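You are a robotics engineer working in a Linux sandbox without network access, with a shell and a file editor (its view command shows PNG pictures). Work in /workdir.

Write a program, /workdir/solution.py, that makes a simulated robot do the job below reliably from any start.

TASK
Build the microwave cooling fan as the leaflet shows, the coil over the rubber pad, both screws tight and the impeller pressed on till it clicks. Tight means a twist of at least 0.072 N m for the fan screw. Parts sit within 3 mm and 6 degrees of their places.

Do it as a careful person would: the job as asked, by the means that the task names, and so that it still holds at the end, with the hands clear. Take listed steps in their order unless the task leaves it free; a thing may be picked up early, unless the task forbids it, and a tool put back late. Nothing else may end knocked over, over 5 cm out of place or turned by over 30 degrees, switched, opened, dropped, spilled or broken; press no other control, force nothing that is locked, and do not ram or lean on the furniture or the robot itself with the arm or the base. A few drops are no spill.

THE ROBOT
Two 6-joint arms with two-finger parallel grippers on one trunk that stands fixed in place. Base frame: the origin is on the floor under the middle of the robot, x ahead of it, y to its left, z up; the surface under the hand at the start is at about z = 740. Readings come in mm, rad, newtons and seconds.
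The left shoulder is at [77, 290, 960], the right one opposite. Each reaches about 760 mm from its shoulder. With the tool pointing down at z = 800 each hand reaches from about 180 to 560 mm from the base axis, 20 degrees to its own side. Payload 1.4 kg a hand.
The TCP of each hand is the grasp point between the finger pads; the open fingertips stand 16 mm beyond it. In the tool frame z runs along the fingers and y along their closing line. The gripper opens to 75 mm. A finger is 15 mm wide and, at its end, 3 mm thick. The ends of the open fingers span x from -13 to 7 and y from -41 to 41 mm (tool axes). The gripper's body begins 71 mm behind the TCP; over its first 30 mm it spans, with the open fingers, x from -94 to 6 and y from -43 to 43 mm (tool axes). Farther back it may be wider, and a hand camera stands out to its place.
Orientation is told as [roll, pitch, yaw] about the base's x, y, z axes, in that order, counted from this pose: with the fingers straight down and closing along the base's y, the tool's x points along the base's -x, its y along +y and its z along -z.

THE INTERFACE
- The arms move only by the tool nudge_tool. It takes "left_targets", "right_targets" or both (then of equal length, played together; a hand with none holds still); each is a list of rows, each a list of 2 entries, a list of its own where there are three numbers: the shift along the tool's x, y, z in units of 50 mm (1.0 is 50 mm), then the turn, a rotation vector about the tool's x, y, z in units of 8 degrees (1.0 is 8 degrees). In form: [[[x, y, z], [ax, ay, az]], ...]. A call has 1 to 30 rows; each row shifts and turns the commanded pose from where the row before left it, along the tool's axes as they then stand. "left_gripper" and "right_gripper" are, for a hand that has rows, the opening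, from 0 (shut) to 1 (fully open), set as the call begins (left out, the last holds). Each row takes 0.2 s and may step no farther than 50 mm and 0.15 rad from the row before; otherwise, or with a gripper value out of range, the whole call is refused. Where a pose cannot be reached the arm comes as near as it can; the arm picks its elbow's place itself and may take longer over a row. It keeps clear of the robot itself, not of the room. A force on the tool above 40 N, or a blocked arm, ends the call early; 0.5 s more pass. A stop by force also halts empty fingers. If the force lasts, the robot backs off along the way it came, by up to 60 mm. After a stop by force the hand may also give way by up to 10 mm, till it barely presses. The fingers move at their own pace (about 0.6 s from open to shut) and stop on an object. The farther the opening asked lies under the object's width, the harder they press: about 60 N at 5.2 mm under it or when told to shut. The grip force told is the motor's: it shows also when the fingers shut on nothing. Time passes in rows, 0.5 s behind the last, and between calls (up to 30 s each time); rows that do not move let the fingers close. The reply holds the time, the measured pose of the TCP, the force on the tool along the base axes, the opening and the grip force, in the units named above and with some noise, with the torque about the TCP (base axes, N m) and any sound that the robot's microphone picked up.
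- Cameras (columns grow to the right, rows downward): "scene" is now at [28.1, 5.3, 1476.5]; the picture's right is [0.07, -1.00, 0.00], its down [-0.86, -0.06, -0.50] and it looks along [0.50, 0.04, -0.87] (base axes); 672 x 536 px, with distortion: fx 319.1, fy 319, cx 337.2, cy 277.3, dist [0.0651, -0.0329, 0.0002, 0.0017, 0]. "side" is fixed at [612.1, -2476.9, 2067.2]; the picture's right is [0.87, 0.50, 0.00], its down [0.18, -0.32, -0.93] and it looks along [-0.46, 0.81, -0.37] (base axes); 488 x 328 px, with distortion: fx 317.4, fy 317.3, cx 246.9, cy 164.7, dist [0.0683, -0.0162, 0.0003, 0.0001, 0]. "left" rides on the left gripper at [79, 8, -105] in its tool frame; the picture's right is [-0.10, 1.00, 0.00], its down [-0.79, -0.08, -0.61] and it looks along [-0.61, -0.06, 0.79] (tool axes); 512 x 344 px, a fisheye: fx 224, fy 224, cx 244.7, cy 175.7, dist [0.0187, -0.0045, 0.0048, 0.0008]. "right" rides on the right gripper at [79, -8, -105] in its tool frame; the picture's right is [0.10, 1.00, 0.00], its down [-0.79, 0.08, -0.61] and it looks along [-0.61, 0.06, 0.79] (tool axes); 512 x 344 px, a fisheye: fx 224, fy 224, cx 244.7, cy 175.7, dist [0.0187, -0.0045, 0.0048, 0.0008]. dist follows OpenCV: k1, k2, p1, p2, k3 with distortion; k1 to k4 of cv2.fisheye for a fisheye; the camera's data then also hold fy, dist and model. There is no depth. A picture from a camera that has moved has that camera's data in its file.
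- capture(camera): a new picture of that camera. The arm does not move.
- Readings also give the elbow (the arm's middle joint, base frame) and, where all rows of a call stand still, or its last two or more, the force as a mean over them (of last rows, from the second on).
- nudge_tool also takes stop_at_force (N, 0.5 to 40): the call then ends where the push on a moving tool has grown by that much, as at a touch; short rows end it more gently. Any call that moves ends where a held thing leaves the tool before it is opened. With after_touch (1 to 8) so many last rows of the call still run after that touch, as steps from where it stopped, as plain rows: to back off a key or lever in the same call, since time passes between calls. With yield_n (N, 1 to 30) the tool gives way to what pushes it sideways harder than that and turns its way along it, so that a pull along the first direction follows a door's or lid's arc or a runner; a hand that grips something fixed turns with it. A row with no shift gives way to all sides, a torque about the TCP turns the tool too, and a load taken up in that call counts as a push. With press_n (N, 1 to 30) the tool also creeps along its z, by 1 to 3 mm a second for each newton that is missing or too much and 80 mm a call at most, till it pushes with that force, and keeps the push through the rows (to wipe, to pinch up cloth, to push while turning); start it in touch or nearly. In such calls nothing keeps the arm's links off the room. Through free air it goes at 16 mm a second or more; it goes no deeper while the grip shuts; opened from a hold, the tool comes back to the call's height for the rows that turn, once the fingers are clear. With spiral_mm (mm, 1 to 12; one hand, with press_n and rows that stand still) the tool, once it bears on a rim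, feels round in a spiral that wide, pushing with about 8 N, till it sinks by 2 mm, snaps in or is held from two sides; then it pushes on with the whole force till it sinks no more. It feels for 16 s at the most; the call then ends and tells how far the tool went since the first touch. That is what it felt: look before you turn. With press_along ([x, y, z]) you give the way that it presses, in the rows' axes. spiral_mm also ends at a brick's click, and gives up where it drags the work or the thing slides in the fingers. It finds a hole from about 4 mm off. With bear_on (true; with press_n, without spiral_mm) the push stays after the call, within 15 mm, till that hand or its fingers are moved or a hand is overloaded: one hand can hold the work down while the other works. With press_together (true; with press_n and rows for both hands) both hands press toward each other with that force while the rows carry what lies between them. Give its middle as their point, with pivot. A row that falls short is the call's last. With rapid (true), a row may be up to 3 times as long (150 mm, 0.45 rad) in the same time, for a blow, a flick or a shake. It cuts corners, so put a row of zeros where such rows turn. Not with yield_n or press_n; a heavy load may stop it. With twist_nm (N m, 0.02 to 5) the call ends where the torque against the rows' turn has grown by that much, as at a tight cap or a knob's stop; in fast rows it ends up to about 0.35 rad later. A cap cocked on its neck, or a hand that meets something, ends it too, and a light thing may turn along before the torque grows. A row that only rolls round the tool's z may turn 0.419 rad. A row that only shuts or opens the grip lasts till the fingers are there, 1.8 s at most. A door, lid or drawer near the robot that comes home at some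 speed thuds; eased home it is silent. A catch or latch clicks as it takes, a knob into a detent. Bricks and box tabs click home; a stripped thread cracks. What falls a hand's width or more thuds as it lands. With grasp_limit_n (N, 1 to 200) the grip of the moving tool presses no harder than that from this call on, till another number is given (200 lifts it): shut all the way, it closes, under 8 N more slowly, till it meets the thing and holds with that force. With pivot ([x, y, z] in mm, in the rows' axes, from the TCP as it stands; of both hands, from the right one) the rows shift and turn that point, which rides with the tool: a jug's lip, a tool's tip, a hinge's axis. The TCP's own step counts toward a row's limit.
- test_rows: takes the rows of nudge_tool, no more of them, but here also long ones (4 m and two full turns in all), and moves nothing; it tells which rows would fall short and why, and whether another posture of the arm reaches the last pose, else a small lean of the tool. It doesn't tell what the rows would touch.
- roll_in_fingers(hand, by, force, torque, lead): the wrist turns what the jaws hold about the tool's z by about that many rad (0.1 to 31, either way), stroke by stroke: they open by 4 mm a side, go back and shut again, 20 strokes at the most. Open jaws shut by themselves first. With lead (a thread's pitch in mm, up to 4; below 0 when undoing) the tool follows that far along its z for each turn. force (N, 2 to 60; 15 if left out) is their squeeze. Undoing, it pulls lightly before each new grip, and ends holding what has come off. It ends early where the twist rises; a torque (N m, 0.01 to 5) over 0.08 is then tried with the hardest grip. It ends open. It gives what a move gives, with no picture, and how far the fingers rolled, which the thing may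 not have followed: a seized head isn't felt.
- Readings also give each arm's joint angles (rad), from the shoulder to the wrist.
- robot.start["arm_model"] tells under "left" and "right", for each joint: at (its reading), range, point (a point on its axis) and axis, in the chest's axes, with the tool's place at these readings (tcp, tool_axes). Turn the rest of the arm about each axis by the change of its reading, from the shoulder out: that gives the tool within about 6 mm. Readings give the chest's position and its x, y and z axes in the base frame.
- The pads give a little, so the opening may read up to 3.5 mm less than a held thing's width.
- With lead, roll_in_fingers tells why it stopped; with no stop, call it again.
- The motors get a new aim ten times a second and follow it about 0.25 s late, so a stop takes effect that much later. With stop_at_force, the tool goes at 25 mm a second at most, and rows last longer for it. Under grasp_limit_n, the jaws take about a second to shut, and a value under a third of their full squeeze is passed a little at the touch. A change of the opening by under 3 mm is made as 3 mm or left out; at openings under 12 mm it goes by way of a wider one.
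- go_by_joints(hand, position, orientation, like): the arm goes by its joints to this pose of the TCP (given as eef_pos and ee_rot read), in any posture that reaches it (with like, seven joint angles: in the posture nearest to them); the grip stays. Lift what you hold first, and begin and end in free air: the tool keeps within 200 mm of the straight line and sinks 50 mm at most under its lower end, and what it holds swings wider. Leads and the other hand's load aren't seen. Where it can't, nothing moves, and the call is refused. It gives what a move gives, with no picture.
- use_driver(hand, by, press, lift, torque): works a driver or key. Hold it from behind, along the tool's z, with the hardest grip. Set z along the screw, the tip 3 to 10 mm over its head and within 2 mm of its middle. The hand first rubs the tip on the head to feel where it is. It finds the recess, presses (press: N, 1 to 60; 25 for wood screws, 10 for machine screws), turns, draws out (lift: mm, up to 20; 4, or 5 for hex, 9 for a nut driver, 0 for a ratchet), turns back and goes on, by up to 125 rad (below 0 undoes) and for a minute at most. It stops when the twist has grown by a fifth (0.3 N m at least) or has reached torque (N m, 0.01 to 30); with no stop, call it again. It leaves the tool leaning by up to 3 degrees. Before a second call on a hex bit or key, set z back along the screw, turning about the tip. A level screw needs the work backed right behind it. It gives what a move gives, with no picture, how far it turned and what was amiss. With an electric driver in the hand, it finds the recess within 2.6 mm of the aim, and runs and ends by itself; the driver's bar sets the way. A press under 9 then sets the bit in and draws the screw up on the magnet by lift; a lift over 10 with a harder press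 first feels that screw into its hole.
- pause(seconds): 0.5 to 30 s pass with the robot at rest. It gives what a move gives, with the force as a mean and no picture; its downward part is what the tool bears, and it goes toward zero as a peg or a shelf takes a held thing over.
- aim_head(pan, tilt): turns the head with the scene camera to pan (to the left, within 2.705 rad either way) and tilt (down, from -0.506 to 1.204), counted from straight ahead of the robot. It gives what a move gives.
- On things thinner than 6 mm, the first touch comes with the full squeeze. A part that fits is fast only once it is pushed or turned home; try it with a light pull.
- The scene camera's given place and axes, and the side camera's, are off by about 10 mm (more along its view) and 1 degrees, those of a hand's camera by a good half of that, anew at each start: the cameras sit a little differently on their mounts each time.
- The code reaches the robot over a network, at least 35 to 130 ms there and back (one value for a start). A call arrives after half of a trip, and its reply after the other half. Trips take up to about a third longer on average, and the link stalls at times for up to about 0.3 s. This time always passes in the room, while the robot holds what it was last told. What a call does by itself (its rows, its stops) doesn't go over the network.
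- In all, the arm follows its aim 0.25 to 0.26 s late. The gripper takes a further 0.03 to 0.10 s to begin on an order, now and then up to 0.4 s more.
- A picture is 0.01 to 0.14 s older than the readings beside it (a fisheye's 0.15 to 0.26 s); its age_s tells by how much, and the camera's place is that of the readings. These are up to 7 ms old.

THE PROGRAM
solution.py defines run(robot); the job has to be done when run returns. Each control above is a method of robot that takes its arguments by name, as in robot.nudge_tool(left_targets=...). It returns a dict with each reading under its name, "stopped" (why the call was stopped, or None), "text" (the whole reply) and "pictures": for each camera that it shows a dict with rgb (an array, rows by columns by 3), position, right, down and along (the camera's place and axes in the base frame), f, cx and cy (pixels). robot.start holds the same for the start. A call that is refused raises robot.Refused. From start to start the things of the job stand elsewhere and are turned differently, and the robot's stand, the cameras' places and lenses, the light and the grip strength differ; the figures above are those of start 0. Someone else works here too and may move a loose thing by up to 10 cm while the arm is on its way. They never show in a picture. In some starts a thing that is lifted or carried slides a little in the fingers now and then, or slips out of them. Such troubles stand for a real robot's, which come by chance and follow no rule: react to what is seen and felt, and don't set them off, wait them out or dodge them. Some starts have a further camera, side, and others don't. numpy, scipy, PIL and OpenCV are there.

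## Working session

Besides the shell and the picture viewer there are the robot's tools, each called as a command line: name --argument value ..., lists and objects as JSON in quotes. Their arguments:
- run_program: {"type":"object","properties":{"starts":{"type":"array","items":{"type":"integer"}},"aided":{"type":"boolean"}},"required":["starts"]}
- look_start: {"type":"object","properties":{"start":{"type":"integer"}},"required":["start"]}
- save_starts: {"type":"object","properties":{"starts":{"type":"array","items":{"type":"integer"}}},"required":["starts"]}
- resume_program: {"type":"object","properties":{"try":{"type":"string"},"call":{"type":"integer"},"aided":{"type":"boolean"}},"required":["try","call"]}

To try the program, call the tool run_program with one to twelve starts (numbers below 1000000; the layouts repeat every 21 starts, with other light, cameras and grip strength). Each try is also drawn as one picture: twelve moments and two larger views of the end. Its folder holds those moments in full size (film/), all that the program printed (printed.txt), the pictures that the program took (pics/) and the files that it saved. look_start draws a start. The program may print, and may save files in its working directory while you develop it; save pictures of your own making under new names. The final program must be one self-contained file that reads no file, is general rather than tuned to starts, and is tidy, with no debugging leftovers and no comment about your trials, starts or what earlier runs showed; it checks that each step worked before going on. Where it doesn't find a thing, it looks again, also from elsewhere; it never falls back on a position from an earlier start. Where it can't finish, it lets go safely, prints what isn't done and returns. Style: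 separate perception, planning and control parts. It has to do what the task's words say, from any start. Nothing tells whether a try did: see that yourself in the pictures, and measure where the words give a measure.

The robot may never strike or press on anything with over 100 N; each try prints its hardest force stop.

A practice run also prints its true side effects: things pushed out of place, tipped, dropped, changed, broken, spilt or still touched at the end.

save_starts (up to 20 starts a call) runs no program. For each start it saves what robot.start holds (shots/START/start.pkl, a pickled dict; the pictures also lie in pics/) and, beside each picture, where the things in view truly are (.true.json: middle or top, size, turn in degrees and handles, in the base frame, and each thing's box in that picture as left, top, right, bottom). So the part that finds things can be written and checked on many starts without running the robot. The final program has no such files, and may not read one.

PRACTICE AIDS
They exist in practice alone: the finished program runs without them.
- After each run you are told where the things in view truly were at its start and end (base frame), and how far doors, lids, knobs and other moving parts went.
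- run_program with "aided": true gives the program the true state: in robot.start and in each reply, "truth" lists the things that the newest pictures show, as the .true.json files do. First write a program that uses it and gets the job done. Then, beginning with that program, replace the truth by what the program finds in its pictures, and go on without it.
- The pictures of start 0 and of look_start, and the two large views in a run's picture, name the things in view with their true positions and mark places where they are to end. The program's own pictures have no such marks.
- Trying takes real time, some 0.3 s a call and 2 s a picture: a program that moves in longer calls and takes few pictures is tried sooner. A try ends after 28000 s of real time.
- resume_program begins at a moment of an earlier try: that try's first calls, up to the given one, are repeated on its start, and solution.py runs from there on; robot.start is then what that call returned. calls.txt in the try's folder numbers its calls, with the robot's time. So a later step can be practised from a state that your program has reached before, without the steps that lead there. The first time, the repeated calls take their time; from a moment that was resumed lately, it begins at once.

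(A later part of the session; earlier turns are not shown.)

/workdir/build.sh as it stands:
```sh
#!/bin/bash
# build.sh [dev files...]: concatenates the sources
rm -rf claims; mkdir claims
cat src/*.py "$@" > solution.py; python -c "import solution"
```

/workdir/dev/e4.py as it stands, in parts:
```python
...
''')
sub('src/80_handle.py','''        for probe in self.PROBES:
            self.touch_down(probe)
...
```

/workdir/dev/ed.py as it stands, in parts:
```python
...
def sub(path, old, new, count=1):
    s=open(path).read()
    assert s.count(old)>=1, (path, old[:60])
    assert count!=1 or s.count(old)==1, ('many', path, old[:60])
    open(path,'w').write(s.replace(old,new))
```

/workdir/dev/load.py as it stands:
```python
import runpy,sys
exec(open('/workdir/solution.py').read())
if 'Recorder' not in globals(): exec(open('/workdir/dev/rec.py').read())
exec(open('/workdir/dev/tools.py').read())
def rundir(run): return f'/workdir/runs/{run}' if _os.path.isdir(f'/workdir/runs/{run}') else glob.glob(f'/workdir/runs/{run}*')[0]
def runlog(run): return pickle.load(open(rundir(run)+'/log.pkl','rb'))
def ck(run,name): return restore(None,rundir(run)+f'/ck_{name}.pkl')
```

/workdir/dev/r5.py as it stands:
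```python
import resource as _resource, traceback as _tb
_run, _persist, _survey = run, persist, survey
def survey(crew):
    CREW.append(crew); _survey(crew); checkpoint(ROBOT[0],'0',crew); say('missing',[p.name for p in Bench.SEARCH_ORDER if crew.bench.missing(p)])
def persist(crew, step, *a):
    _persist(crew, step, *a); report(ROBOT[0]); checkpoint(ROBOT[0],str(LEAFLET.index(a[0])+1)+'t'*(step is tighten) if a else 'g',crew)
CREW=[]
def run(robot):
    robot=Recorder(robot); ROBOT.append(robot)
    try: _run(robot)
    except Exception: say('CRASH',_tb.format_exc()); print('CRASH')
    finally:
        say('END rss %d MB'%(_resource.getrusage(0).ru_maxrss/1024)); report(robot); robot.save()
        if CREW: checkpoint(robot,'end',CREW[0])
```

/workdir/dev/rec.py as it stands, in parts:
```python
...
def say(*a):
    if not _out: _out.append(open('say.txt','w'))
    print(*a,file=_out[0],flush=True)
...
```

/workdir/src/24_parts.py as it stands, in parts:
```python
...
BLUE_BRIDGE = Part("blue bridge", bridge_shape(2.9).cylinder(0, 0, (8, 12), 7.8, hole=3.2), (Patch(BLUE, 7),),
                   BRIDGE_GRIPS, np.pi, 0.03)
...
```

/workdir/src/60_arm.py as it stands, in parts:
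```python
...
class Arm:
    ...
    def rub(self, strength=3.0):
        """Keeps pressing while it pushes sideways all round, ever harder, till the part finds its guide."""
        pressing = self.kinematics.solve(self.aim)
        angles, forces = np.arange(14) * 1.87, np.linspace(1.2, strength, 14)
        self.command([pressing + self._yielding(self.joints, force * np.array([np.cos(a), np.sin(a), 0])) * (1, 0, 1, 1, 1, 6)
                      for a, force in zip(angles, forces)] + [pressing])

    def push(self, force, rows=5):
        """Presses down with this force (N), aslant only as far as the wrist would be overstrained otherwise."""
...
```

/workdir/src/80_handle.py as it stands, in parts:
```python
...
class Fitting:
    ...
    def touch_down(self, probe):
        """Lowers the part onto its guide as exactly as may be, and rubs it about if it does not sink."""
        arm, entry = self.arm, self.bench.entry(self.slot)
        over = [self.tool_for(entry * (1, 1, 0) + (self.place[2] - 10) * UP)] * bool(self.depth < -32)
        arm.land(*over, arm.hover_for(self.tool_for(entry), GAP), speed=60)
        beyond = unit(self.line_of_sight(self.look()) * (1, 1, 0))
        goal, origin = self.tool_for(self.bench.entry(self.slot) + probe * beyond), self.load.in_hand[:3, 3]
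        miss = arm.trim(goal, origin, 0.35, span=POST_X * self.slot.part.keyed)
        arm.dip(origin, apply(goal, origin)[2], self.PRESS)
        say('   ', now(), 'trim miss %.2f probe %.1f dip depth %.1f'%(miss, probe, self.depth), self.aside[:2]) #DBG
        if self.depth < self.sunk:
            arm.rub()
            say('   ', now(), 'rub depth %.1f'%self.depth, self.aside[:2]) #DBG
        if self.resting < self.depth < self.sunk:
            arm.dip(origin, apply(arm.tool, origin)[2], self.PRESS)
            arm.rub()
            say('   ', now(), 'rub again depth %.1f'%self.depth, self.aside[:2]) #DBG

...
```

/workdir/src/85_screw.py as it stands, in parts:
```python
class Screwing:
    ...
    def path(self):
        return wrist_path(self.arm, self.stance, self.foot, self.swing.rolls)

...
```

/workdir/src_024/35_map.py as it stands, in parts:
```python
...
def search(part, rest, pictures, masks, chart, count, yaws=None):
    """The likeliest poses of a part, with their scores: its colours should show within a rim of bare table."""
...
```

```bash
cd /workdir; python - <<'E'
import glob,re
for f in sorted(glob.glob('runs/02[45]_*/say.txt')):
    on=False; out=[]
    for l in open(f):
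        if 'PLAN' in l: on='PLAN blue bridge' in l and 'relay' not in l
        if on:
            m=re.search(r'seat \[(.*?)\]',l)
            if m: out.append('(%s)'%' '.join('%.1f'%float(x) for x in m.group(1).split()))
            m=re.search(r'(dip|rub) depth (\S+)',l)
            if m: out.append(m.group(1)[0]+m.group(2))
            if 'truth' in l: out.append('T'+str(re.findall(r'bridge\((\S+ \S+ 7\d y\S+ t\d+)',l))); on=False
    if out: print(f[5:17],' '.join(out))
E
```

```text
024_start210 d-2.9 r-2.9 d11.1 (0.3 0.2 0.2) T['0 -2 74 y-180 t0']
024_start211 d10.2 (-0.7 0.4 1.6) (-1.0 1.1 1.5) (-1.1 1.1 1.4) (-0.8 0.9 1.3) T['0 -3 74 y0 t0']
024_start213 d-0.7 r-1.2 d11.4 d12.2 d0.7 r0.8 d13.3 d13.0 d11.8 (1.4 -0.1 2.4) (2.5 0.6 -1.0) T['-0 -2 74 y-1 t0']
024_start215 d12.4 d12.3 (-0.8 -1.2 2.4) (-1.4 -0.7 2.5) (-1.5 -0.9 2.6) (-1.4 -0.9 2.8) T['-0 -3 74 y0 t0']
024_start219 d-1.6 r-1.8 d0.1 r-0.1 d0.8 r0.8 d-0.1 r-0.4 d0.8 r0.5 d1.0 r1.1 d1.2 r0.8 T[] d-2.2 r-2.3 d-0.8 r-1.1 d9.9 (-2.0 -0.4 2.9) (-2.9 0.7 -0.7) T['-0 -3 74 y1 t0']
025_start235 d-1.3 r-1.4 d0.1 r-0.3 d10.4 (-1.0 0.8 0.7) T['0 -3 74 y0 t0']
025_start237 d-2.4 r-2.6 d10.3 (1.0 1.9 1.2) (2.2 0.4 -0.5) T['-0 -2 74 y1 t0']
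025_start238 d12.2 (2.1 2.7 4.3) (2.6 -0.0 -0.3) T['1 -2 74 y-180 t0']
025_start243 d-0.9 r-1.1 d11.6 (-1.2 0.3 0.8) T['0 -1 74 y0 t0']
025_start244 d-2.6 r-2.5 d11.7 (1.8 -0.9 3.7) (1.6 -1.1 3.7) (1.3 -1.3 4.0) (1.4 -1.3 3.7) T['2 -2 78 y-179 t1'] d11.1 (-4.4 -1.1 5.2) (-7.2 -0.7 1.4) (-7.4 -0.7 1.2) (-7.5 -0.8 1.3) T['1 -3 74 y0 t0']
025_start246 d10.3 (-0.6 0.3 0.3) T['0 -2 74 y-180 t0']
025_start248 d10.6 (0.1 0.8 0.9) T['-0 -3 74 y-180 t0']
```

```bash
cd /workdir; python - <<'E'
import sys; sys.path.insert(0,'dev')
from ed import sub
sub('src/80_handle.py','''            arm.rub()
            arm.push(6.0 + 3 * attempt)
''','''            arm.rub(3.0 + attempt)
            arm.push(6.0 if slot.part is BLUE_BRIDGE else 6.0 + 3 * attempt)
''')
E
cat src/85_screw.py src/55_swing.py
```

```text
class Screwing:
    """Turns a standing screw down with the fingers, till the wrist feels that it is tight."""

    WIDE = 22.0
    MOST_TURN = 75.0
    # Twists (N m): the first sign of the seat, what is aimed at to be safely over the leaflet's 0.072,
    # and what a tight screw must bear at once under a fresh grip.
    SEATING = 0.04
    TIGHT = 0.12
    FIRM = 0.085

    def __init__(self, crew, screw):
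        self.crew, self.bench, self.screw = crew, crew.bench, screw
        self.swing = plan_screwing(crew.arms, crew.bench, screw)
        if self.swing is None:
            raise Failed("no hand can turn the screw where it stands")
        self.arm, self.stance = self.swing.arm, self.swing.joints
        self.foot = apply(self.bench.base.frame, np.r_[screw.frame[:2, 3], BRIDGE_TOP])
        self.touching = -np.inf
        self.idle_moments = []
        say(now(), 'SWING', self.arm.side, self.swing.rolls[[0,-1]], np.array(self.swing.info)) #DBG

    @property
    def path(self):
        return wrist_path(self.arm, self.stance, self.foot, self.swing.rolls)

    @property
    def twist(self):
        """The twist on the fingers, beyond what the wrist's friction shows in free strokes."""
        return self.arm.moment - np.mean(self.idle_moments)

    @property
    def clearance(self):
        """How high the fingertips are over the bridge."""
        return self.arm.lowest - self.foot[2]

    @property
    def turn_left(self):
        """How far the screw has yet to be turned at the least, by the count of the strokes so far."""
        return (self.screw.frame[2, 3] - SCREW_HOME) / THREAD_PITCH * 2 * np.pi

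    def look(self):
        """Finds the screw's axis."""
        base = self.bench.sight_base(self.arm.photograph())
        if base is None:
            raise Gone(self.bench.base)
        self.foot = apply(base, np.r_[self.screw.frame[:2, 3], BRIDGE_TOP])

    def come_round(self):
        """Brings the open fingers down round the head, and feels what it takes to turn the wrist there."""
        arm, tool = self.arm, self.arm.calibration.tool(self.swing.joints)
        self.crew.approach(arm, raised(arm.calibration, tool, 36), self.WIDE)
        self.look()
        tool = moved(tool, self.foot - apply(tool, SCREW_PAD))
        tool = moved(tool, (self.foot[2] + 4.5 - Hand.lowest(tool, SCREW_OPENING)) * UP)
        arm.land(raised(arm.calibration, tool, 12), tool, speed=60)
        self.stance = arm.joints
        self.look()
        self.wind_back()
        for stretch in np.array_split(self.path[1:], 3):
            arm.sweep(stretch)
            self.idle_moments.append(arm.moment)
        say('    idle', self.idle_moments) #DBG

    def wind_back(self):
        """Opens the fingers and brings them to the start of a stroke, round the head."""
        arm, path, motors = self.arm, self.path, self.arm.motors
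        arm.sweep(path[:max(np.searchsorted(path[:, 5], arm.joints[5] - 0.04), 1)][::-1], SCREW_OPENING)
        arm.slack.learn_creep(arm.motors - motors)
        self.stance = arm.joints
        arm.trim(arm.calibration.tool(self.path[0]), SCREW_PAD, 1.8, span=3.0, tries=2, level=True)
        self.back = np.r_[(apply(arm.tool, SCREW_PAD) - self.foot)[:2], self.clearance] #DBG

    def come_down(self, height=0.0):
        """Lowers the open fingers to this height over the bridge, or till they touch it."""
        arm = self.arm
        for _ in range(3):
            above = self.clearance
            if above < (height + 1.5 if height else self.touching + 0.9):
                return
            arm.dip(SCREW_PAD, apply(arm.tool, SCREW_PAD)[2] - above + height, 0.0 if height else 8.0, SCREW_OPENING - 3.1)
            arm.ease()
            self.stance = arm.joints
            if not height and not 1.5 < self.clearance < above - 0.5:
                self.touching = self.clearance
            say('      down', now(), '%.1f -> %.1f'%(above, self.clearance)) #DBG

    def turn(self, path, opening=None, press=0.0):
        """Turns the head between the shut fingers, and counts how far the screw has come down."""
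        arm, before = self.arm, self.arm.tool
        arm.sweep(path, opening, press)
        if arm.opening < 5.5:
            raise Slipped("the fingers have missed the screw's head")
        turned = rotation_vector(arm.tool[:3, :3] @ before[:3, :3].T)[2]
        self.screw.frame = moved(self.screw.frame, turned / (2 * np.pi) * THREAD_PITCH * UP)

    def run_down(self, starting):
        """A quick stroke, pressing while the thread is to take. Returns whether the screw ran freely."""
        arm = self.arm
        self.wind_back()
        self.come_down(4.0 * starting)
        self.turn(self.path[1:], 0, 6.0 * starting)
        say('   ', now(), 't%.0f'%arm.reply['t'], 'back', self.back.round(1), 'end', (apply(arm.tool, SCREW_PAD) - self.foot)[:2].round(1), 'held %.1f'%arm.opening, 'low %.1f'%self.clearance, 'twist %.3f'%self.twist, 'left %.1f'%self.turn_left, screws(arm.robot)) #DBG
        closing = unit(arm.tool[:3, 1] * (1, 1, 0))
        self.foot = self.foot + 0.3 * closing * ((apply(arm.tool, SCREW_PAD) - self.foot) @ closing)
        if self.twist < self.SEATING:
            self.idle_moments.append(arm.moment)
        return self.twist < self.TIGHT

    def tighten(self, enough):
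        """A stroke in short steps, till the twist is enough. Returns how far it went then, or None if it stayed less."""
        arm, twists = self.arm, []
        self.wind_back()
        self.come_down()
        arm.grip(0)
        stance, axis, roll = arm.joints, apply(arm.tool, SCREW_PAD), arm.joints[5] + 0.07
        while roll < self.swing.rolls[-1] + 0.05:
            self.turn(wrist_path(arm, stance, axis, [roll]))
            twists.append(self.twist)
            say('     tighten', now(), self.back.round(1) if len(twists)==1 else '', 'roll %.2f twist %.3f held %.1f low %.1f left %.1f'%(arm.joints[5]-stance[5], self.twist, arm.opening, self.clearance, self.turn_left), screws(arm.robot)) #DBG
            if sum(twists[-2:]) > 2 * enough or sum(twists[-5:]) > 4.2 * enough:
                return roll - stance[5]
            roll += 0.25 if twists[-1] < self.SEATING else 0.12 if twists[-1] < 0.7 * enough else 0.04
        return None

    def turn_home(self):
        """Quick strokes while the head is surely off its seat, then careful ones till a fresh grip finds it tight."""
        stroke, free, resisted, slips = np.ptp(self.swing.rolls), True, False, 0
        for count in range(int(self.MOST_TURN / stroke)):
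            try:
                if free and self.turn_left > stroke + 5.0:
                    free = self.run_down(starting=self.turn_left > 30.0)
                else:
                    went = self.tighten(self.FIRM if resisted else self.TIGHT)
                    if resisted and went is not None and went < 0.45:
                        return
                    resisted = went is not None
                    free = not resisted
                slips = 0
            except Slipped:
                slips, self.touching = slips + 1, -np.inf
                say('    SLIP', now()) #DBG
                if slips > 2:
                    raise
                self.arm.ease()
                self.arm.release(SCREW_OPENING)
                self.look()
        raise Failed("the screw does not get tight")

    def run(self):
        self.come_round()
        self.turn_home()
        self.arm.ease()
        self.arm.release(self.WIDE - 4)
        self.arm.rise(42)


# ======================================================================
# Planning: turning a screw with the wrist
# ======================================================================

SCREW_PAD = np.array([2.5, 0.0, 14.0])
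SCREW_OPENING = 15.5


@dataclass
class Swing:
    """A posture round a screw, and the range of the last joint over which the wrist alone can turn it."""

    arm: object
    joints: np.ndarray
    rolls: np.ndarray
    cost: float


def wrist_path(arm, joints, axis, rolls):
    """Postures that differ in the wrist alone, one for each roll, and keep the pads on a vertical axis."""
    path = np.tile(joints, (len(rolls), 1))
    path[:, 5] = rolls
    for _ in range(5):
        pads = apply(arm.calibration.tool(path), SCREW_PAD)
        effects = arm.kinematics.jacobian(path, pads)[:, :2, 3:5]
        path[:, 3:5] += np.linalg.solve(effects, (axis - pads)[:, :2, None])[..., 0]
    return path


def plan_swing(arm, foot, obstacles, relief):
    """The best strokes round a screw that stands on this spot, among these points of the assembly; or None."""
    outward = foot - arm.kinematics.root
    facing = turn(2, np.arctan2(outward[1], outward[0]))
    upright = turn(1, -np.arctan2(Kinematics.HAND[0] + SCREW_PAD[0], Kinematics.HAND[2] + SCREW_PAD[2])) @ TOOL_DOWN
    rolls, swings = np.arange(-1.8, 1.85, 0.1), []
    for forward, sideways in itertools.product(np.arange(-0.12, 0.45, 0.06), (-0.08, 0, 0.08)):
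        tool = shift(*foot + 3 * UP) @ facing @ turn(1, -forward) @ turn(0, sideways) @ upright @ shift(*-SCREW_PAD)
        joints, margin = arm.calibration.joints(tool)
        if min(margin, arm.calibration.joints(moved(tool, 18 * UP))[1]) < 0.025:
            continue
        path = wrist_path(arm, joints, foot, rolls)
        tools = arm.calibration.tool(path)
        lowest = Hand.lowest(tools, SCREW_OPENING)
        highest = apply(tools, [(SCREW_PAD[0], y, Hand.TIP + Hand.SKIN) for y in (-4.3, 4.3)])[..., 2].max(-1)
        tools[:, 2, 3] += foot[2] - lowest
        room = Hand.shape(SCREW_OPENING).distance(apply(inverse(tools), obstacles)).min(-1)
        usable = (room > 0.3) & (arm.kinematics.margin(path) > 0.02) & (relief.grade(moved(tools, 35 * UP), SCREW_OPENING) > 0)
        stretch = 4 * max(1 - arm.kinematics.bend(joints) / 0.65, 0)
        shunned = np.zeros(len(path)) + 0.3 * mishap_cost(arm, path)
        for first, last in itertools.combinations(range(len(rolls)), 2):
            window = slice(first, last + 1)
            if 5 <= last - first <= 18 and usable[window].all():
                cover = SCREW_HEAD - highest[window].max() + lowest[window].min()
                cost = (15 / (last - first) + 0.8 * max(3.2 - cover, 0) ** 2 + stretch ** 2
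                        + 0.25 * max(2.5 - room[window].min(), 0) ** 2 + shunned[window].max())
                swings.append(Swing(arm, path[(first + last) // 2], rolls[window], cost))
                swings[-1].info=(forward,sideways,cover,room[window].min(),arm.kinematics.bend(joints)) #DBG
    return cheapest(swings)


def plan_screwing(arms, bench, screw):
    """The best way to turn a screw that stands in its place in the assembly, or None."""
    others = [thing for thing, built in zip(bench.assembly[1:], bench.built) if built is not screw]
    foot = apply(bench.base.frame, np.r_[screw.frame[:2, 3], BRIDGE_TOP])
    points = np.vstack([apply(thing.frame, thing.part.shape.skin) for thing in others])
    obstacles = points[points[:, 2] > foot[2] + 1.5][::3]
    return cheapest(plan_swing(arm, foot, obstacles, bench.relief()) for arm in arms)
```

```bash
cd /workdir; ./build.sh dev/rec.py; time python dev/fake.py 3 16 2>&1 | tail -5 | cut -c1-200; ./build.sh dev/rec.py dev/r5.py; du -sh store runs; df -h . | tail -1
```

```text
fit the screw t 433 calls 294 cpu 19
tighten a screw t 644 calls 401 cpu 23
tighten a screw t 828 calls 496 cpu 27
fit the collar t 864 calls 519 cpu 28
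fit the impeller t 894 calls 540 cpu 29
2.1G	store
3.2G	runs
/dev/vda        252G  6.9G   75G   9% /
real	0m28.699s
user	0m29.068s
sys	0m0.124s
```

run_program --starts '[233,242,245,249,250,251,252,255,257,258,268]' --aided true

```text
start 233: the program ran to its end; ended at 1900 s after 1162 calls; force stops 1, the hardest at 40 N; side effects: fm high is still touched; picture: runs/026_start233/film.png
truly, at the start (base frame, mm): fan base middle [528.0, -120.0, 776.0], turned 75.0 degrees; rubber grommet middle [412.0, -14.0, 745.0], turned -179.0 degrees; brass spacer middle [381.0, -130.0, 745.0], turned 8.0 degrees; brass spacer middle [479.0, 84.0, 745.0], turned -156.0 degrees; rubber grommet middle [608.0, 36.0, 745.0], turned 70.0 degrees; brass spacer middle [424.0, -120.0, 745.0], turned 161.0 degrees; flat bearing bridge middle [352.0, 19.0, 744.0], turned -178.0 degrees; fan rotor middle [466.0, 155.0, 781.0], turned 77.0 degrees; fan stator middle [381.0, 238.0, 754.0], turned -5.0 degrees; blue bearing bridge middle [641.0, -70.0, 746.0], turned -64.0 degrees; thrust collar middle [349.0, -39.0, 745.0], turned 50.0 degrees; fan impeller middle [597.0, -295.0, 753.0], turned -63.0 degrees; fan screw block middle [492.0, -300.0, 748.0], turned -90.0 degrees; stator rest middle [546.0, 210.0, 745.0], turned -90.0 degrees; rotor block middle [602.0, 90.0, 749.0], turned -90.0 degrees; green screwdriver middle [491.0, -437.0, 755.0], turned -22.0 degrees
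truly, at the end (base frame, mm): fan base middle [540.0, -125.0, 776.0], turned 83.0 degrees; rubber grommet middle [540.0, -148.0, 757.0], turned -17.0 degrees; brass spacer middle [541.0, -148.0, 775.0], turned 40.0 degrees; brass spacer middle [540.0, -148.0, 803.0], turned -100.0 degrees; rubber grommet middle [556.0, -112.0, 757.0], turned 11.0 degrees; brass spacer middle [546.0, -104.0, 775.0], turned 37.0 degrees; brass spacer middle [545.0, -103.0, 803.0], turned -169.0 degrees; flat bearing bridge middle [543.0, -126.0, 766.0], turned -97.0 degrees; fan rotor middle [543.0, -126.0, 798.0], turned 126.0 degrees; fan stator middle [529.0, -124.0, 789.0], turned 83.0 degrees; blue bearing bridge middle [543.0, -126.0, 814.0], turned 83.0 degrees; thrust collar middle [349.0, -39.0, 745.0], turned 50.0 degrees; fan impeller middle [597.0, -295.0, 753.0], turned -63.0 degrees; fan screw middle [546.0, -103.0, 814.0], turned 47.0 degrees; fan screw middle [540.0, -148.0, 810.0], turned -74.0 degrees; fan screw block middle [498.0, -301.0, 748.0], turned -95.0 degrees
Trouble: the grommet does not go onto the base.
Trouble: the base is not where it was.
Trouble: the fingers do not come down round the screw.
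Trouble: the fingers did not get hold of the screw.
Trouble: the fingers do not come down round the screw.
Trouble: the right arm was stopped: stopped in row 11 (right hand): the force on the tool passed its limit at 40 N (the readings are from after the stop); the commanded pose is now the measured one.
Trouble: the base is not where it was.
CRASH

start 242: the program ran to its end; ended at 1624 s after 987 calls; force stops 0; side effects: none; picture: runs/026_start242/film.png
truly, at the start (base frame, mm): fan base middle [341.0, 111.0, 776.0], turned 6.0 degrees; rubber grommet middle [514.0, 247.0, 745.0], turned -45.0 degrees; brass spacer middle [266.0, -97.0, 745.0], turned 13.0 degrees; brass spacer middle [462.0, 84.0, 745.0], turned 152.0 degrees; rubber grommet middle [377.0, 3.0, 745.0], turned -102.0 degrees; brass spacer middle [194.0, 207.0, 745.0], turned -71.0 degrees; flat bearing bridge middle [332.0, 247.0, 744.0], turned -139.0 degrees; fan rotor middle [214.0, 311.0, 781.0], turned 121.0 degrees; fan stator middle [325.0, 467.0, 754.0], turned -12.0 degrees; blue bearing bridge middle [539.0, 66.0, 746.0], turned -31.0 degrees; thrust collar middle [208.0, 19.0, 745.0], turned 150.0 degrees; fan impeller middle [494.0, -123.0, 753.0], turned -87.0 degrees; fan screw middle [265.0, -38.0, 744.0], turned 50.0 degrees; stator rest middle [396.0, 360.0, 745.0], turned -90.0 degrees; fan screw block middle [342.0, -150.0, 748.0], turned -90.0 degrees; rotor block middle [452.0, 240.0, 749.0], turned -90.0 degrees
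truly, at the end (base frame, mm): fan base middle [341.0, 111.0, 776.0], turned 6.0 degrees; fan rotor middle [341.0, 108.0, 799.0], turned 98.0 degrees; fan stator middle [340.0, 122.0, 789.0], turned 7.0 degrees; blue bearing bridge middle [342.0, 108.0, 814.0], turned 7.0 degrees; thrust collar middle [342.0, 108.0, 825.0], turned -142.0 degrees; fan impeller middle [343.0, 107.0, 844.0], turned -52.0 degrees; fan screw middle [319.0, 106.0, 811.0], turned 94.0 degrees; stator rest middle [396.0, 360.0, 745.0], turned -90.0 degrees; green screwdriver middle [309.0, -280.0, 755.0], turned -10.0 degrees; fan screw block middle [342.0, -150.0, 748.0], turned -90.0 degrees
Trouble: the fingers do not come down round the spacer.
The fan is built.

start 245: the program ran to its end; ended at 1790 s after 1036 calls; force stops 0; side effects: none; picture: runs/026_start245/film.png
truly, at the start (base frame, mm): fan base middle [547.0, -111.0, 776.0], turned 10.0 degrees; rubber grommet middle [323.0, 77.0, 745.0], turned -97.0 degrees; brass spacer middle [306.0, 217.0, 745.0], turned -35.0 degrees; brass spacer middle [353.0, -228.0, 745.0], turned 97.0 degrees; rubber grommet middle [434.0, 179.0, 745.0], turned -16.0 degrees; brass spacer middle [305.0, -2.0, 745.0], turned -108.0 degrees; flat bearing bridge middle [362.0, -125.0, 744.0], turned -133.0 degrees; fan rotor middle [345.0, 166.0, 781.0], turned -59.0 degrees; fan stator middle [424.0, 77.0, 755.0], turned 54.0 degrees; blue bearing bridge middle [418.0, -265.0, 746.0], turned -21.0 degrees; thrust collar middle [425.0, -81.0, 745.0], turned 127.0 degrees; fan impeller middle [548.0, -315.0, 753.0], turned 117.0 degrees; fan screw middle [339.0, -275.0, 744.0], turned 16.0 degrees; stator rest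 middle [394.0, 26.0, 745.0], turned -100.0 degrees; fan screw block middle [442.0, -350.0, 748.0], turned -90.0 degrees; rotor block middle [552.0, 40.0, 749.0], turned -90.0 degrees
truly, at the end (base frame, mm): fan base middle [548.0, -111.0, 776.0], turned 10.0 degrees; rubber grommet middle [527.0, -117.0, 757.0], turned -136.0 degrees; brass spacer middle [526.0, -117.0, 803.0], turned -123.0 degrees; brass spacer middle [526.0, -118.0, 775.0], turned -58.0 degrees; brass spacer middle [571.0, -109.0, 803.0], turned -107.0 degrees; flat bearing bridge middle [548.0, -114.0, 766.0], turned -170.0 degrees; fan rotor middle [548.0, -114.0, 799.0], turned -160.0 degrees; fan stator middle [546.0, -99.0, 789.0], turned 9.0 degrees; blue bearing bridge middle [548.0, -114.0, 814.0], turned 10.0 degrees; thrust collar middle [548.0, -114.0, 825.0], turned 47.0 degrees; fan impeller middle [547.0, -113.0, 844.0], turned 103.0 degrees; fan screw middle [526.0, -117.0, 811.0], turned 56.0 degrees; fan screw block middle [442.0, -350.0, 748.0], turned -90.0 degrees; green screwdriver middle [525.0, -497.0, 755.0], turned 0.0 degrees
Trouble: the stator is not where it was.
The fan is built.

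start 249: the program ran to its end; ended at 1901 s after 1012 calls; force stops 0; side effects: fm high is still touched; picture: runs/026_start249/film.png
truly, at the start (base frame, mm): fan base middle [545.0, 25.0, 776.0], turned -179.0 degrees; rubber grommet middle [622.0, 241.0, 745.0], turned -59.0 degrees; brass spacer middle [302.0, 235.0, 745.0], turned -171.0 degrees; brass spacer middle [572.0, -125.0, 745.0], turned -81.0 degrees; rubber grommet middle [302.0, 187.0, 745.0], turned -136.0 degrees; brass spacer middle [396.0, 59.0, 745.0], turned 83.0 degrees; brass spacer middle [387.0, 150.0, 745.0], turned -84.0 degrees; flat bearing bridge middle [322.0, 299.0, 744.0], turned -60.0 degrees; fan rotor middle [440.0, 127.0, 781.0], turned -130.0 degrees; fan stator middle [419.0, 253.0, 754.0], turned 72.0 degrees; blue bearing bridge middle [319.0, 120.0, 746.0], turned 167.0 degrees; thrust collar middle [442.0, 15.0, 745.0], turned -124.0 degrees; fan impeller middle [321.0, -101.0, 753.0], turned 8.0 degrees; fan screw block middle [442.0, -150.0, 748.0], turned -90.0 degrees; rotor block middle [552.0, 240.0, 749.0], turned -90.0 degrees; stator rest middle [496.0, 360.0, 745.0], turned -90.0 degrees
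truly, at the end (base frame, mm): fan base middle [545.0, 25.0, 776.0], turned -179.0 degrees; rubber grommet middle [522.0, 28.0, 757.0], turned -45.0 degrees; brass spacer middle [568.0, 28.0, 803.0], turned -89.0 degrees; brass spacer middle [523.0, 27.0, 803.0], turned -64.0 degrees; brass spacer middle [523.0, 28.0, 775.0], turned 25.0 degrees; flat bearing bridge middle [545.0, 28.0, 766.0], turned 0.0 degrees; fan rotor middle [545.0, 27.0, 798.0], turned -101.0 degrees; fan stator middle [545.0, 14.0, 789.0], turned -179.0 degrees; blue bearing bridge middle [545.0, 27.0, 814.0], turned 180.0 degrees; thrust collar middle [442.0, 16.0, 745.0], turned -124.0 degrees; fan impeller middle [321.0, -101.0, 753.0], turned 8.0 degrees; fan screw middle [523.0, 27.0, 815.0], turned 128.0 degrees; fan screw middle [568.0, 28.0, 811.0], turned 95.0 degrees; rotor block middle [552.0, 240.0, 749.0], turned -90.0 degrees; fan screw block middle [442.0, -150.0, 748.0], turned -90.0 degrees; leaflet middle [788.0, 150.0, 873.0], turned -83.0 degrees
Trouble: the fingers did not get hold of the stator.
Trouble: the stator does not go onto the base.
Trouble: the stator does not go onto the base.
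Trouble: the base is not where it was.
Trouble: the screw is not where it was.
Trouble: the base is not where it was.
CRASH

start 250: the program ran to its end; ended at 1814 s after 1079 calls; force stops 0; side effects: none; picture: runs/026_start250/film.png
truly, at the start (base frame, mm): fan base middle [472.0, -26.0, 776.0], turned 170.0 degrees; rubber grommet middle [647.0, 357.0, 745.0], turned -31.0 degrees; brass spacer middle [536.0, 78.0, 745.0], turned 99.0 degrees; brass spacer middle [489.0, 77.0, 745.0], turned -80.0 degrees; rubber grommet middle [325.0, 183.0, 745.0], turned -90.0 degrees; brass spacer middle [382.0, 252.0, 745.0], turned -76.0 degrees; brass spacer middle [318.0, 120.0, 745.0], turned 91.0 degrees; flat bearing bridge middle [434.0, 358.0, 744.0], turned -10.0 degrees; fan rotor middle [378.0, 167.0, 781.0], turned -63.0 degrees; fan stator middle [676.0, 259.0, 754.0], turned 155.0 degrees; blue bearing bridge middle [356.0, -177.0, 746.0], turned -151.0 degrees; thrust collar middle [623.0, -27.0, 745.0], turned 121.0 degrees; fan impeller middle [551.0, -227.0, 753.0], turned -92.0 degrees; fan screw block middle [442.0, -250.0, 748.0], turned -90.0 degrees; green screwdriver middle [416.0, -402.0, 755.0], turned 9.0 degrees; stator rest middle [496.0, 260.0, 745.0], turned -90.0 degrees
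truly, at the end (base frame, mm): fan base middle [473.0, -25.0, 776.0], turned 170.0 degrees; rubber grommet middle [451.0, -18.0, 757.0], turned -146.0 degrees; brass spacer middle [450.0, -19.0, 803.0], turned 117.0 degrees; brass spacer middle [495.0, -27.0, 803.0], turned -125.0 degrees; brass spacer middle [451.0, -18.0, 775.0], turned -89.0 degrees; flat bearing bridge middle [473.0, -22.0, 766.0], turned -11.0 degrees; fan rotor middle [473.0, -22.0, 799.0], turned -168.0 degrees; fan stator middle [470.0, -36.0, 789.0], turned 171.0 degrees; blue bearing bridge middle [473.0, -22.0, 814.0], turned 170.0 degrees; thrust collar middle [473.0, -22.0, 825.0], turned 38.0 degrees; fan impeller middle [471.0, -22.0, 844.0], turned 138.0 degrees; fan screw middle [495.0, -26.0, 811.0], turned -169.0 degrees; fan screw middle [451.0, -19.0, 811.0], turned 177.0 degrees; green screwdriver middle [416.0, -402.0, 755.0], turned 9.0 degrees; fan screw block middle [442.0, -250.0, 748.0], turned -90.0 degrees; stator rest middle [496.0, 260.0, 745.0], turned -90.0 degrees
Trouble: the fingers do not come down round the screw.
The fan is built.

start 251: the program ran to its end; ended at 1901 s after 1134 calls; force stops 1, the hardest at 40 N; side effects: fm screw0 is still touched; picture: runs/026_start251/film.png
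truly, at the start (base frame, mm): fan base middle [512.0, 2.0, 776.0], turned -6.0 degrees; rubber grommet middle [365.0, 11.0, 745.0], turned -61.0 degrees; brass spacer middle [453.0, -135.0, 745.0], turned 43.0 degrees; brass spacer middle [359.0, 191.0, 745.0], turned 171.0 degrees; rubber grommet middle [397.0, 207.0, 745.0], turned -143.0 degrees; brass spacer middle [310.0, -32.0, 745.0], turned -154.0 degrees; flat bearing bridge middle [354.0, 291.0, 744.0], turned -119.0 degrees; fan rotor middle [453.0, 152.0, 781.0], turned -81.0 degrees; fan stator middle [318.0, 128.0, 754.0], turned -165.0 degrees; blue bearing bridge middle [328.0, -193.0, 746.0], turned 73.0 degrees; thrust collar middle [407.0, 13.0, 745.0], turned 1.0 degrees; fan impeller middle [540.0, -236.0, 753.0], turned -81.0 degrees; stator rest middle [496.0, 260.0, 745.0], turned -90.0 degrees; fan screw block middle [442.0, -250.0, 748.0], turned -90.0 degrees; rotor block middle [552.0, 140.0, 749.0], turned -90.0 degrees; green screwdriver middle [437.0, -406.0, 755.0], turned 15.0 degrees
truly, at the end (base frame, mm): fan base middle [513.0, -2.0, 776.0], turned -9.0 degrees; rubber grommet middle [535.0, -9.0, 757.0], turned -159.0 degrees; brass spacer middle [491.0, -2.0, 775.0], turned 165.0 degrees; rubber grommet middle [490.0, -1.0, 757.0], turned -4.0 degrees; brass spacer middle [491.0, -1.0, 803.0], turned -100.0 degrees; brass spacer middle [535.0, -8.0, 803.0], turned 80.0 degrees; flat bearing bridge middle [513.0, -4.0, 766.0], turned 171.0 degrees; fan rotor middle [513.0, -5.0, 799.0], turned -96.0 degrees; fan stator middle [515.0, 9.0, 789.0], turned -9.0 degrees; blue bearing bridge middle [513.0, -5.0, 814.0], turned 171.0 degrees; thrust collar middle [407.0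, 13.0, 745.0], turned 1.0 degrees; fan impeller middle [540.0, -236.0, 753.0], turned -81.0 degrees; fan screw middle [535.0, -8.0, 811.0], turned 35.0 degrees; fan screw middle [491.0, -1.0, 811.0], turned 66.0 degrees; rotor block middle [552.0, 140.0, 749.0], turned -90.0 degrees; leaflet middle [737.0, -92.0, 873.0], turned -95.0 degrees
Trouble: the right arm was stopped: stopped in row 1 (right hand): the force on the tool passed its limit at 40 N (the readings are from after the stop); the commanded pose is now the measured one.
Trouble: the left hand has lost its hold.
Trouble: the fingers have missed the screw's head.
CRASH

start 252: the program ran to its end; ended at 1216 s after 674 calls; force stops 0; side effects: none; picture: runs/026_start252/film.png
truly, at the start (base frame, mm): fan base middle [529.0, -91.0, 776.0], turned 88.0 degrees; rubber grommet middle [321.0, -45.0, 745.0], turned 178.0 degrees; brass spacer middle [433.0, -152.0, 745.0], turned -34.0 degrees; brass spacer middle [373.0, 146.0, 745.0], turned -84.0 degrees; rubber grommet middle [701.0, 143.0, 745.0], turned 179.0 degrees; brass spacer middle [384.0, -315.0, 745.0], turned 168.0 degrees; brass spacer middle [383.0, 16.0, 745.0], turned 168.0 degrees; flat bearing bridge middle [427.0, -80.0, 744.0], turned 115.0 degrees; fan rotor middle [355.0, -276.0, 781.0], turned -178.0 degrees; fan stator middle [508.0, 253.0, 754.0], turned 85.0 degrees; blue bearing bridge middle [346.0, -117.0, 746.0], turned 45.0 degrees; thrust collar middle [601.0, -213.0, 745.0], turned 164.0 degrees; fan impeller middle [564.0, -348.0, 753.0], turned -85.0 degrees; fan screw block middle [442.0, -350.0, 748.0], turned -90.0 degrees; green screwdriver middle [525.0, -462.0, 755.0], turned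 -18.0 degrees; stator rest middle [496.0, 160.0, 745.0], turned -90.0 degrees
truly, at the end (base frame, mm): fan base middle [529.0, -92.0, 776.0], turned 88.0 degrees; rubber grommet middle [531.0, -114.0, 757.0], turned 160.0 degrees; brass spacer middle [531.0, -114.0, 775.0], turned -157.0 degrees; brass spacer middle [532.0, -69.0, 803.0], turned -73.0 degrees; rubber grommet middle [532.0, -69.0, 757.0], turned 120.0 degrees; brass spacer middle [532.0, -114.0, 803.0], turned 174.0 degrees; brass spacer middle [532.0, -69.0, 775.0], turned 57.0 degrees; flat bearing bridge middle [531.0, -92.0, 766.0], turned 88.0 degrees; fan rotor middle [531.0, -91.0, 798.0], turned 165.0 degrees; fan stator middle [517.0, -91.0, 789.0], turned 88.0 degrees; blue bearing bridge middle [531.0, -92.0, 814.0], turned 89.0 degrees; thrust collar middle [601.0, -213.0, 745.0], turned 164.0 degrees; fan impeller middle [564.0, -348.0, 753.0], turned -85.0 degrees; fan screw middle [531.0, -114.0, 815.0], turned 123.0 degrees; fan screw middle [659.0, -58.0, 744.0], turned -129.0 degrees; fan screw block middle [442.0, -350.0, 748.0], turned -90.0 degrees
Trouble: the right hand has lost its hold.
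Trouble: the blue bridge does not go home.
Trouble: the fingers did not get hold of the screw.
Trouble: the screw has passed beside its hole.
Trouble: the screw is not where it was.
Trouble: the screw is not where it was.
Trouble: the screw is not where it was.
Trouble: the screw is not where it was.
Trouble: the fingers did not get hold of the screw.
Trouble: the screw is not where it was.
Given up, as the screw is not where it was. Not done: fit the screw; tighten a screw; tighten a screw; fit the collar; fit the impeller.

start 255: the program ran to its end; ended at 1599 s after 937 calls; force stops 0; side effects: none; picture: runs/026_start255/film.png
truly, at the start (base frame, mm): fan base middle [467.0, 5.0, 776.0], turned -104.0 degrees; rubber grommet middle [524.0, -150.0, 745.0], turned 86.0 degrees; brass spacer middle [573.0, 8.0, 745.0], turned -78.0 degrees; brass spacer middle [621.0, 145.0, 745.0], turned -161.0 degrees; rubber grommet middle [421.0, 166.0, 745.0], turned 102.0 degrees; brass spacer middle [309.0, 0.0, 745.0], turned -4.0 degrees; brass spacer middle [490.0, -131.0, 745.0], turned -111.0 degrees; flat bearing bridge middle [386.0, 345.0, 744.0], turned -15.0 degrees; fan rotor middle [618.0, 49.0, 781.0], turned 17.0 degrees; fan stator middle [469.0, 292.0, 758.0], turned -36.0 degrees; blue bearing bridge middle [403.0, -116.0, 746.0], turned -20.0 degrees; thrust collar middle [619.0, -40.0, 745.0], turned -169.0 degrees; fan impeller middle [539.0, -233.0, 753.0], turned -12.0 degrees; fan screw middle [326.0, -118.0, 744.0], turned 144.0 degrees; green screwdriver middle [424.0, -402.0, 755.0], turned 25.0 degrees; stator rest middle [486.0, 249.0, 745.0], turned -89.0 degrees
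truly, at the end (base frame, mm): fan base middle [467.0, 5.0, 776.0], turned -104.0 degrees; rubber grommet middle [459.0, -16.0, 757.0], turned 109.0 degrees; brass spacer middle [460.0, -16.0, 803.0], turned -106.0 degrees; brass spacer middle [471.0, 28.0, 803.0], turned 118.0 degrees; rubber grommet middle [470.0, 28.0, 757.0], turned 93.0 degrees; brass spacer middle [459.0, -16.0, 775.0], turned 77.0 degrees; flat bearing bridge middle [465.0, 6.0, 766.0], turned 77.0 degrees; fan rotor middle [464.0, 6.0, 799.0], turned -52.0 degrees; fan stator middle [479.0, 3.0, 789.0], turned -104.0 degrees; blue bearing bridge middle [464.0, 6.0, 814.0], turned -103.0 degrees; thrust collar middle [464.0, 6.0, 825.0], turned -86.0 degrees; fan impeller middle [464.0, 8.0, 844.0], turned 72.0 degrees; fan screw middle [470.0, 28.0, 811.0], turned 113.0 degrees; fan screw middle [459.0, -16.0, 811.0], turned 135.0 degrees; green screwdriver middle [424.0, -402.0, 755.0], turned 25.0 degrees; fan screw block middle [442.0, -250.0, 748.0], turned -90.0 degrees
Trouble: the flat bridge is not where it was.
Trouble: the fingers have missed the screw's head.
Trouble: the fingers have missed the screw's head.
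The fan is built.

start 257: the program ran to its end; ended at 1544 s after 874 calls; force stops 0; side effects: none; picture: runs/026_start257/film.png
truly, at the start (base frame, mm): fan base middle [362.0, -56.0, 776.0], turned 51.0 degrees; rubber grommet middle [605.0, 45.0, 745.0], turned -8.0 degrees; brass spacer middle [549.0, -170.0, 745.0], turned -168.0 degrees; brass spacer middle [559.0, 126.0, 745.0], turned 35.0 degrees; rubber grommet middle [518.0, -79.0, 745.0], turned -172.0 degrees; flat bearing bridge middle [594.0, 218.0, 744.0], turned 95.0 degrees; fan rotor middle [513.0, 160.0, 781.0], turned 43.0 degrees; fan stator middle [496.0, 28.0, 754.0], turned 73.0 degrees; blue bearing bridge middle [254.0, -133.0, 746.0], turned 23.0 degrees; fan impeller middle [379.0, -261.0, 753.0], turned -4.0 degrees; fan screw middle [308.0, 70.0, 744.0], turned 134.0 degrees; fan screw middle [209.0, -100.0, 743.0], turned -153.0 degrees; fan screw block middle [277.0, -206.0, 748.0], turned -135.0 degrees; green screwdriver middle [268.0, -320.0, 755.0], turned -54.0 degrees; rotor block middle [631.0, -8.0, 749.0], turned -135.0 degrees
truly, at the end (base frame, mm): fan base middle [362.0, -56.0, 776.0], turned 51.0 degrees; brass spacer middle [350.0, -75.0, 803.0], turned -83.0 degrees; rubber grommet middle [350.0, -76.0, 757.0], turned -172.0 degrees; brass spacer middle [379.0, -40.0, 803.0], turned -106.0 degrees; brass spacer middle [350.0, -75.0, 775.0], turned 61.0 degrees; flat bearing bridge middle [364.0, -57.0, 766.0], turned 52.0 degrees; fan rotor middle [364.0, -58.0, 799.0], turned 19.0 degrees; fan stator middle [354.0, -48.0, 789.0], turned 51.0 degrees; blue bearing bridge middle [364.0, -58.0, 814.0], turned 52.0 degrees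; thrust collar middle [364.0, -58.0, 825.0], turned -93.0 degrees; fan impeller middle [366.0, -57.0, 844.0], turned -16.0 degrees; fan screw middle [350.0, -75.0, 811.0], turned -121.0 degrees; fan screw middle [378.0, -40.0, 811.0], turned 170.0 degrees; green screwdriver middle [268.0, -320.0, 755.0], turned -54.0 degrees; fan screw block middle [277.0, -206.0, 748.0], turned -135.0 degrees
Trouble: the spacer is not where it was.
Trouble: the blue bridge does not go home.
Trouble: the base is not where it was.
Trouble: the screw is not where it was.
The fan is built.

start 258: the program ran to its end; ended at 1901 s after 1084 calls; force stops 0; side effects: none; picture: runs/026_start258/film.png
truly, at the start (base frame, mm): fan base middle [529.0, 38.0, 776.0], turned -24.0 degrees; rubber grommet middle [691.0, 188.0, 745.0], turned -86.0 degrees; brass spacer middle [386.0, 259.0, 745.0], turned 47.0 degrees; brass spacer middle [697.0, 338.0, 745.0], turned 87.0 degrees; rubber grommet middle [479.0, -89.0, 745.0], turned -68.0 degrees; brass spacer middle [515.0, 193.0, 745.0], turned -155.0 degrees; brass spacer middle [410.0, 164.0, 745.0], turned 124.0 degrees; flat bearing bridge middle [437.0, 333.0, 744.0], turned 130.0 degrees; fan rotor middle [365.0, 148.0, 781.0], turned -178.0 degrees; fan stator middle [485.0, 429.0, 754.0], turned 54.0 degrees; blue bearing bridge middle [579.0, -94.0, 746.0], turned -169.0 degrees; fan impeller middle [627.0, -215.0, 753.0], turned 14.0 degrees; fan screw middle [397.0, 39.0, 743.0], turned 145.0 degrees; green screwdriver middle [483.0, -351.0, 755.0], turned 5.0 degrees; fan screw block middle [492.0, -200.0, 748.0], turned -90.0 degrees; stator rest middle [546.0, 310.0, 745.0], turned -90.0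 degrees
truly, at the end (base frame, mm): fan base middle [529.0, 34.0, 776.0], turned -26.0 degrees; rubber grommet middle [548.0, 22.0, 757.0], turned -86.0 degrees; brass spacer middle [508.0, 41.0, 775.0], turned 44.0 degrees; brass spacer middle [549.0, 22.0, 803.0], turned 39.0 degrees; rubber grommet middle [508.0, 42.0, 757.0], turned 8.0 degrees; brass spacer middle [508.0, 42.0, 803.0], turned -161.0 degrees; flat bearing bridge middle [528.0, 31.0, 766.0], turned 154.0 degrees; fan rotor middle [528.0, 31.0, 799.0], turned -129.0 degrees; fan stator middle [534.0, 45.0, 789.0], turned -27.0 degrees; blue bearing bridge middle [528.0, 31.0, 814.0], turned -26.0 degrees; thrust collar middle [662.0, 62.0, 745.0], turned 109.0 degrees; fan impeller middle [627.0, -215.0, 753.0], turned 14.0 degrees; fan screw middle [508.0, 41.0, 811.0], turned -148.0 degrees; rotor block middle [602.0, 190.0, 749.0], turned -90.0 degrees; fan screw block middle [492.0, -200.0, 748.0], turned -90.0 degrees; leaflet middle [845.0, 79.0, 873.0], turned -84.0 degrees
Trouble: the screw does not go onto the blue bridge.
Trouble: the right hand has lost its hold.
Trouble: the screw has passed beside its hole.
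Trouble: the fingers have missed the screw's head.
CRASH

start 268: the program ran to its end; ended at 1900 s after 1125 calls; force stops 0; side effects: fm high is still touched; fm screw1 is still touched; picture: runs/026_start268/film.png
truly, at the start (base frame, mm): fan base middle [510.0, 18.0, 776.0], turned 162.0 degrees; rubber grommet middle [388.0, 5.0, 745.0], turned -162.0 degrees; brass spacer middle [518.0, -107.0, 745.0], turned -153.0 degrees; rubber grommet middle [469.0, -89.0, 745.0], turned -12.0 degrees; brass spacer middle [327.0, 49.0, 745.0], turned 72.0 degrees; brass spacer middle [360.0, 140.0, 745.0], turned 78.0 degrees; flat bearing bridge middle [426.0, 419.0, 744.0], turned -73.0 degrees; fan rotor middle [419.0, 249.0, 781.0], turned -56.0 degrees; fan stator middle [461.0, 428.0, 756.0], turned 11.0 degrees; blue bearing bridge middle [315.0, 88.0, 746.0], turned -179.0 degrees; thrust collar middle [480.0, 219.0, 745.0], turned -49.0 degrees; fan impeller middle [575.0, -231.0, 753.0], turned -180.0 degrees; fan screw middle [340.0, -2.0, 743.0], turned -102.0 degrees; stator rest middle [496.0, 310.0, 745.0], turned -90.0 degrees; rotor block middle [552.0, 190.0, 749.0], turned -90.0 degrees; fan screw block middle [442.0, -200.0, 748.0], turned -90.0 degrees
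truly, at the end (base frame, mm): fan base middle [511.0, 19.0, 776.0], turned 162.0 degrees; brass spacer middle [534.0, 13.0, 803.0], turned -153.0 degrees; brass spacer middle [490.0, 28.0, 803.0], turned -177.0 degrees; rubber grommet middle [490.0, 28.0, 757.0], turned 22.0 degrees; flat bearing bridge middle [511.0, 21.0, 766.0], turned 162.0 degrees; fan rotor middle [511.0, 21.0, 798.0], turned -45.0 degrees; fan stator middle [507.0, 8.0, 789.0], turned 162.0 degrees; blue bearing bridge middle [512.0, 22.0, 814.0], turned 163.0 degrees; fan impeller middle [575.0, -231.0, 753.0], turned -180.0 degrees; fan screw middle [533.0, 14.0, 811.0], turned -86.0 degrees; fan screw middle [490.0, 28.0, 811.0], turned -34.0 degrees; rotor block middle [552.0, 190.0, 749.0], turned -90.0 degrees; fan screw block middle [442.0, -200.0, 748.0], turned -90.0 degrees; green screwdriver middle [408.0, -331.0, 755.0], turned -6.0 degrees; leaflet middle [765.0, -63.0, 873.0], turned -90.0 degrees
Trouble: the base is not where it was.
Trouble: the fingers have missed the screw's head.
Trouble: the left hand has lost its hold.
CRASH
```

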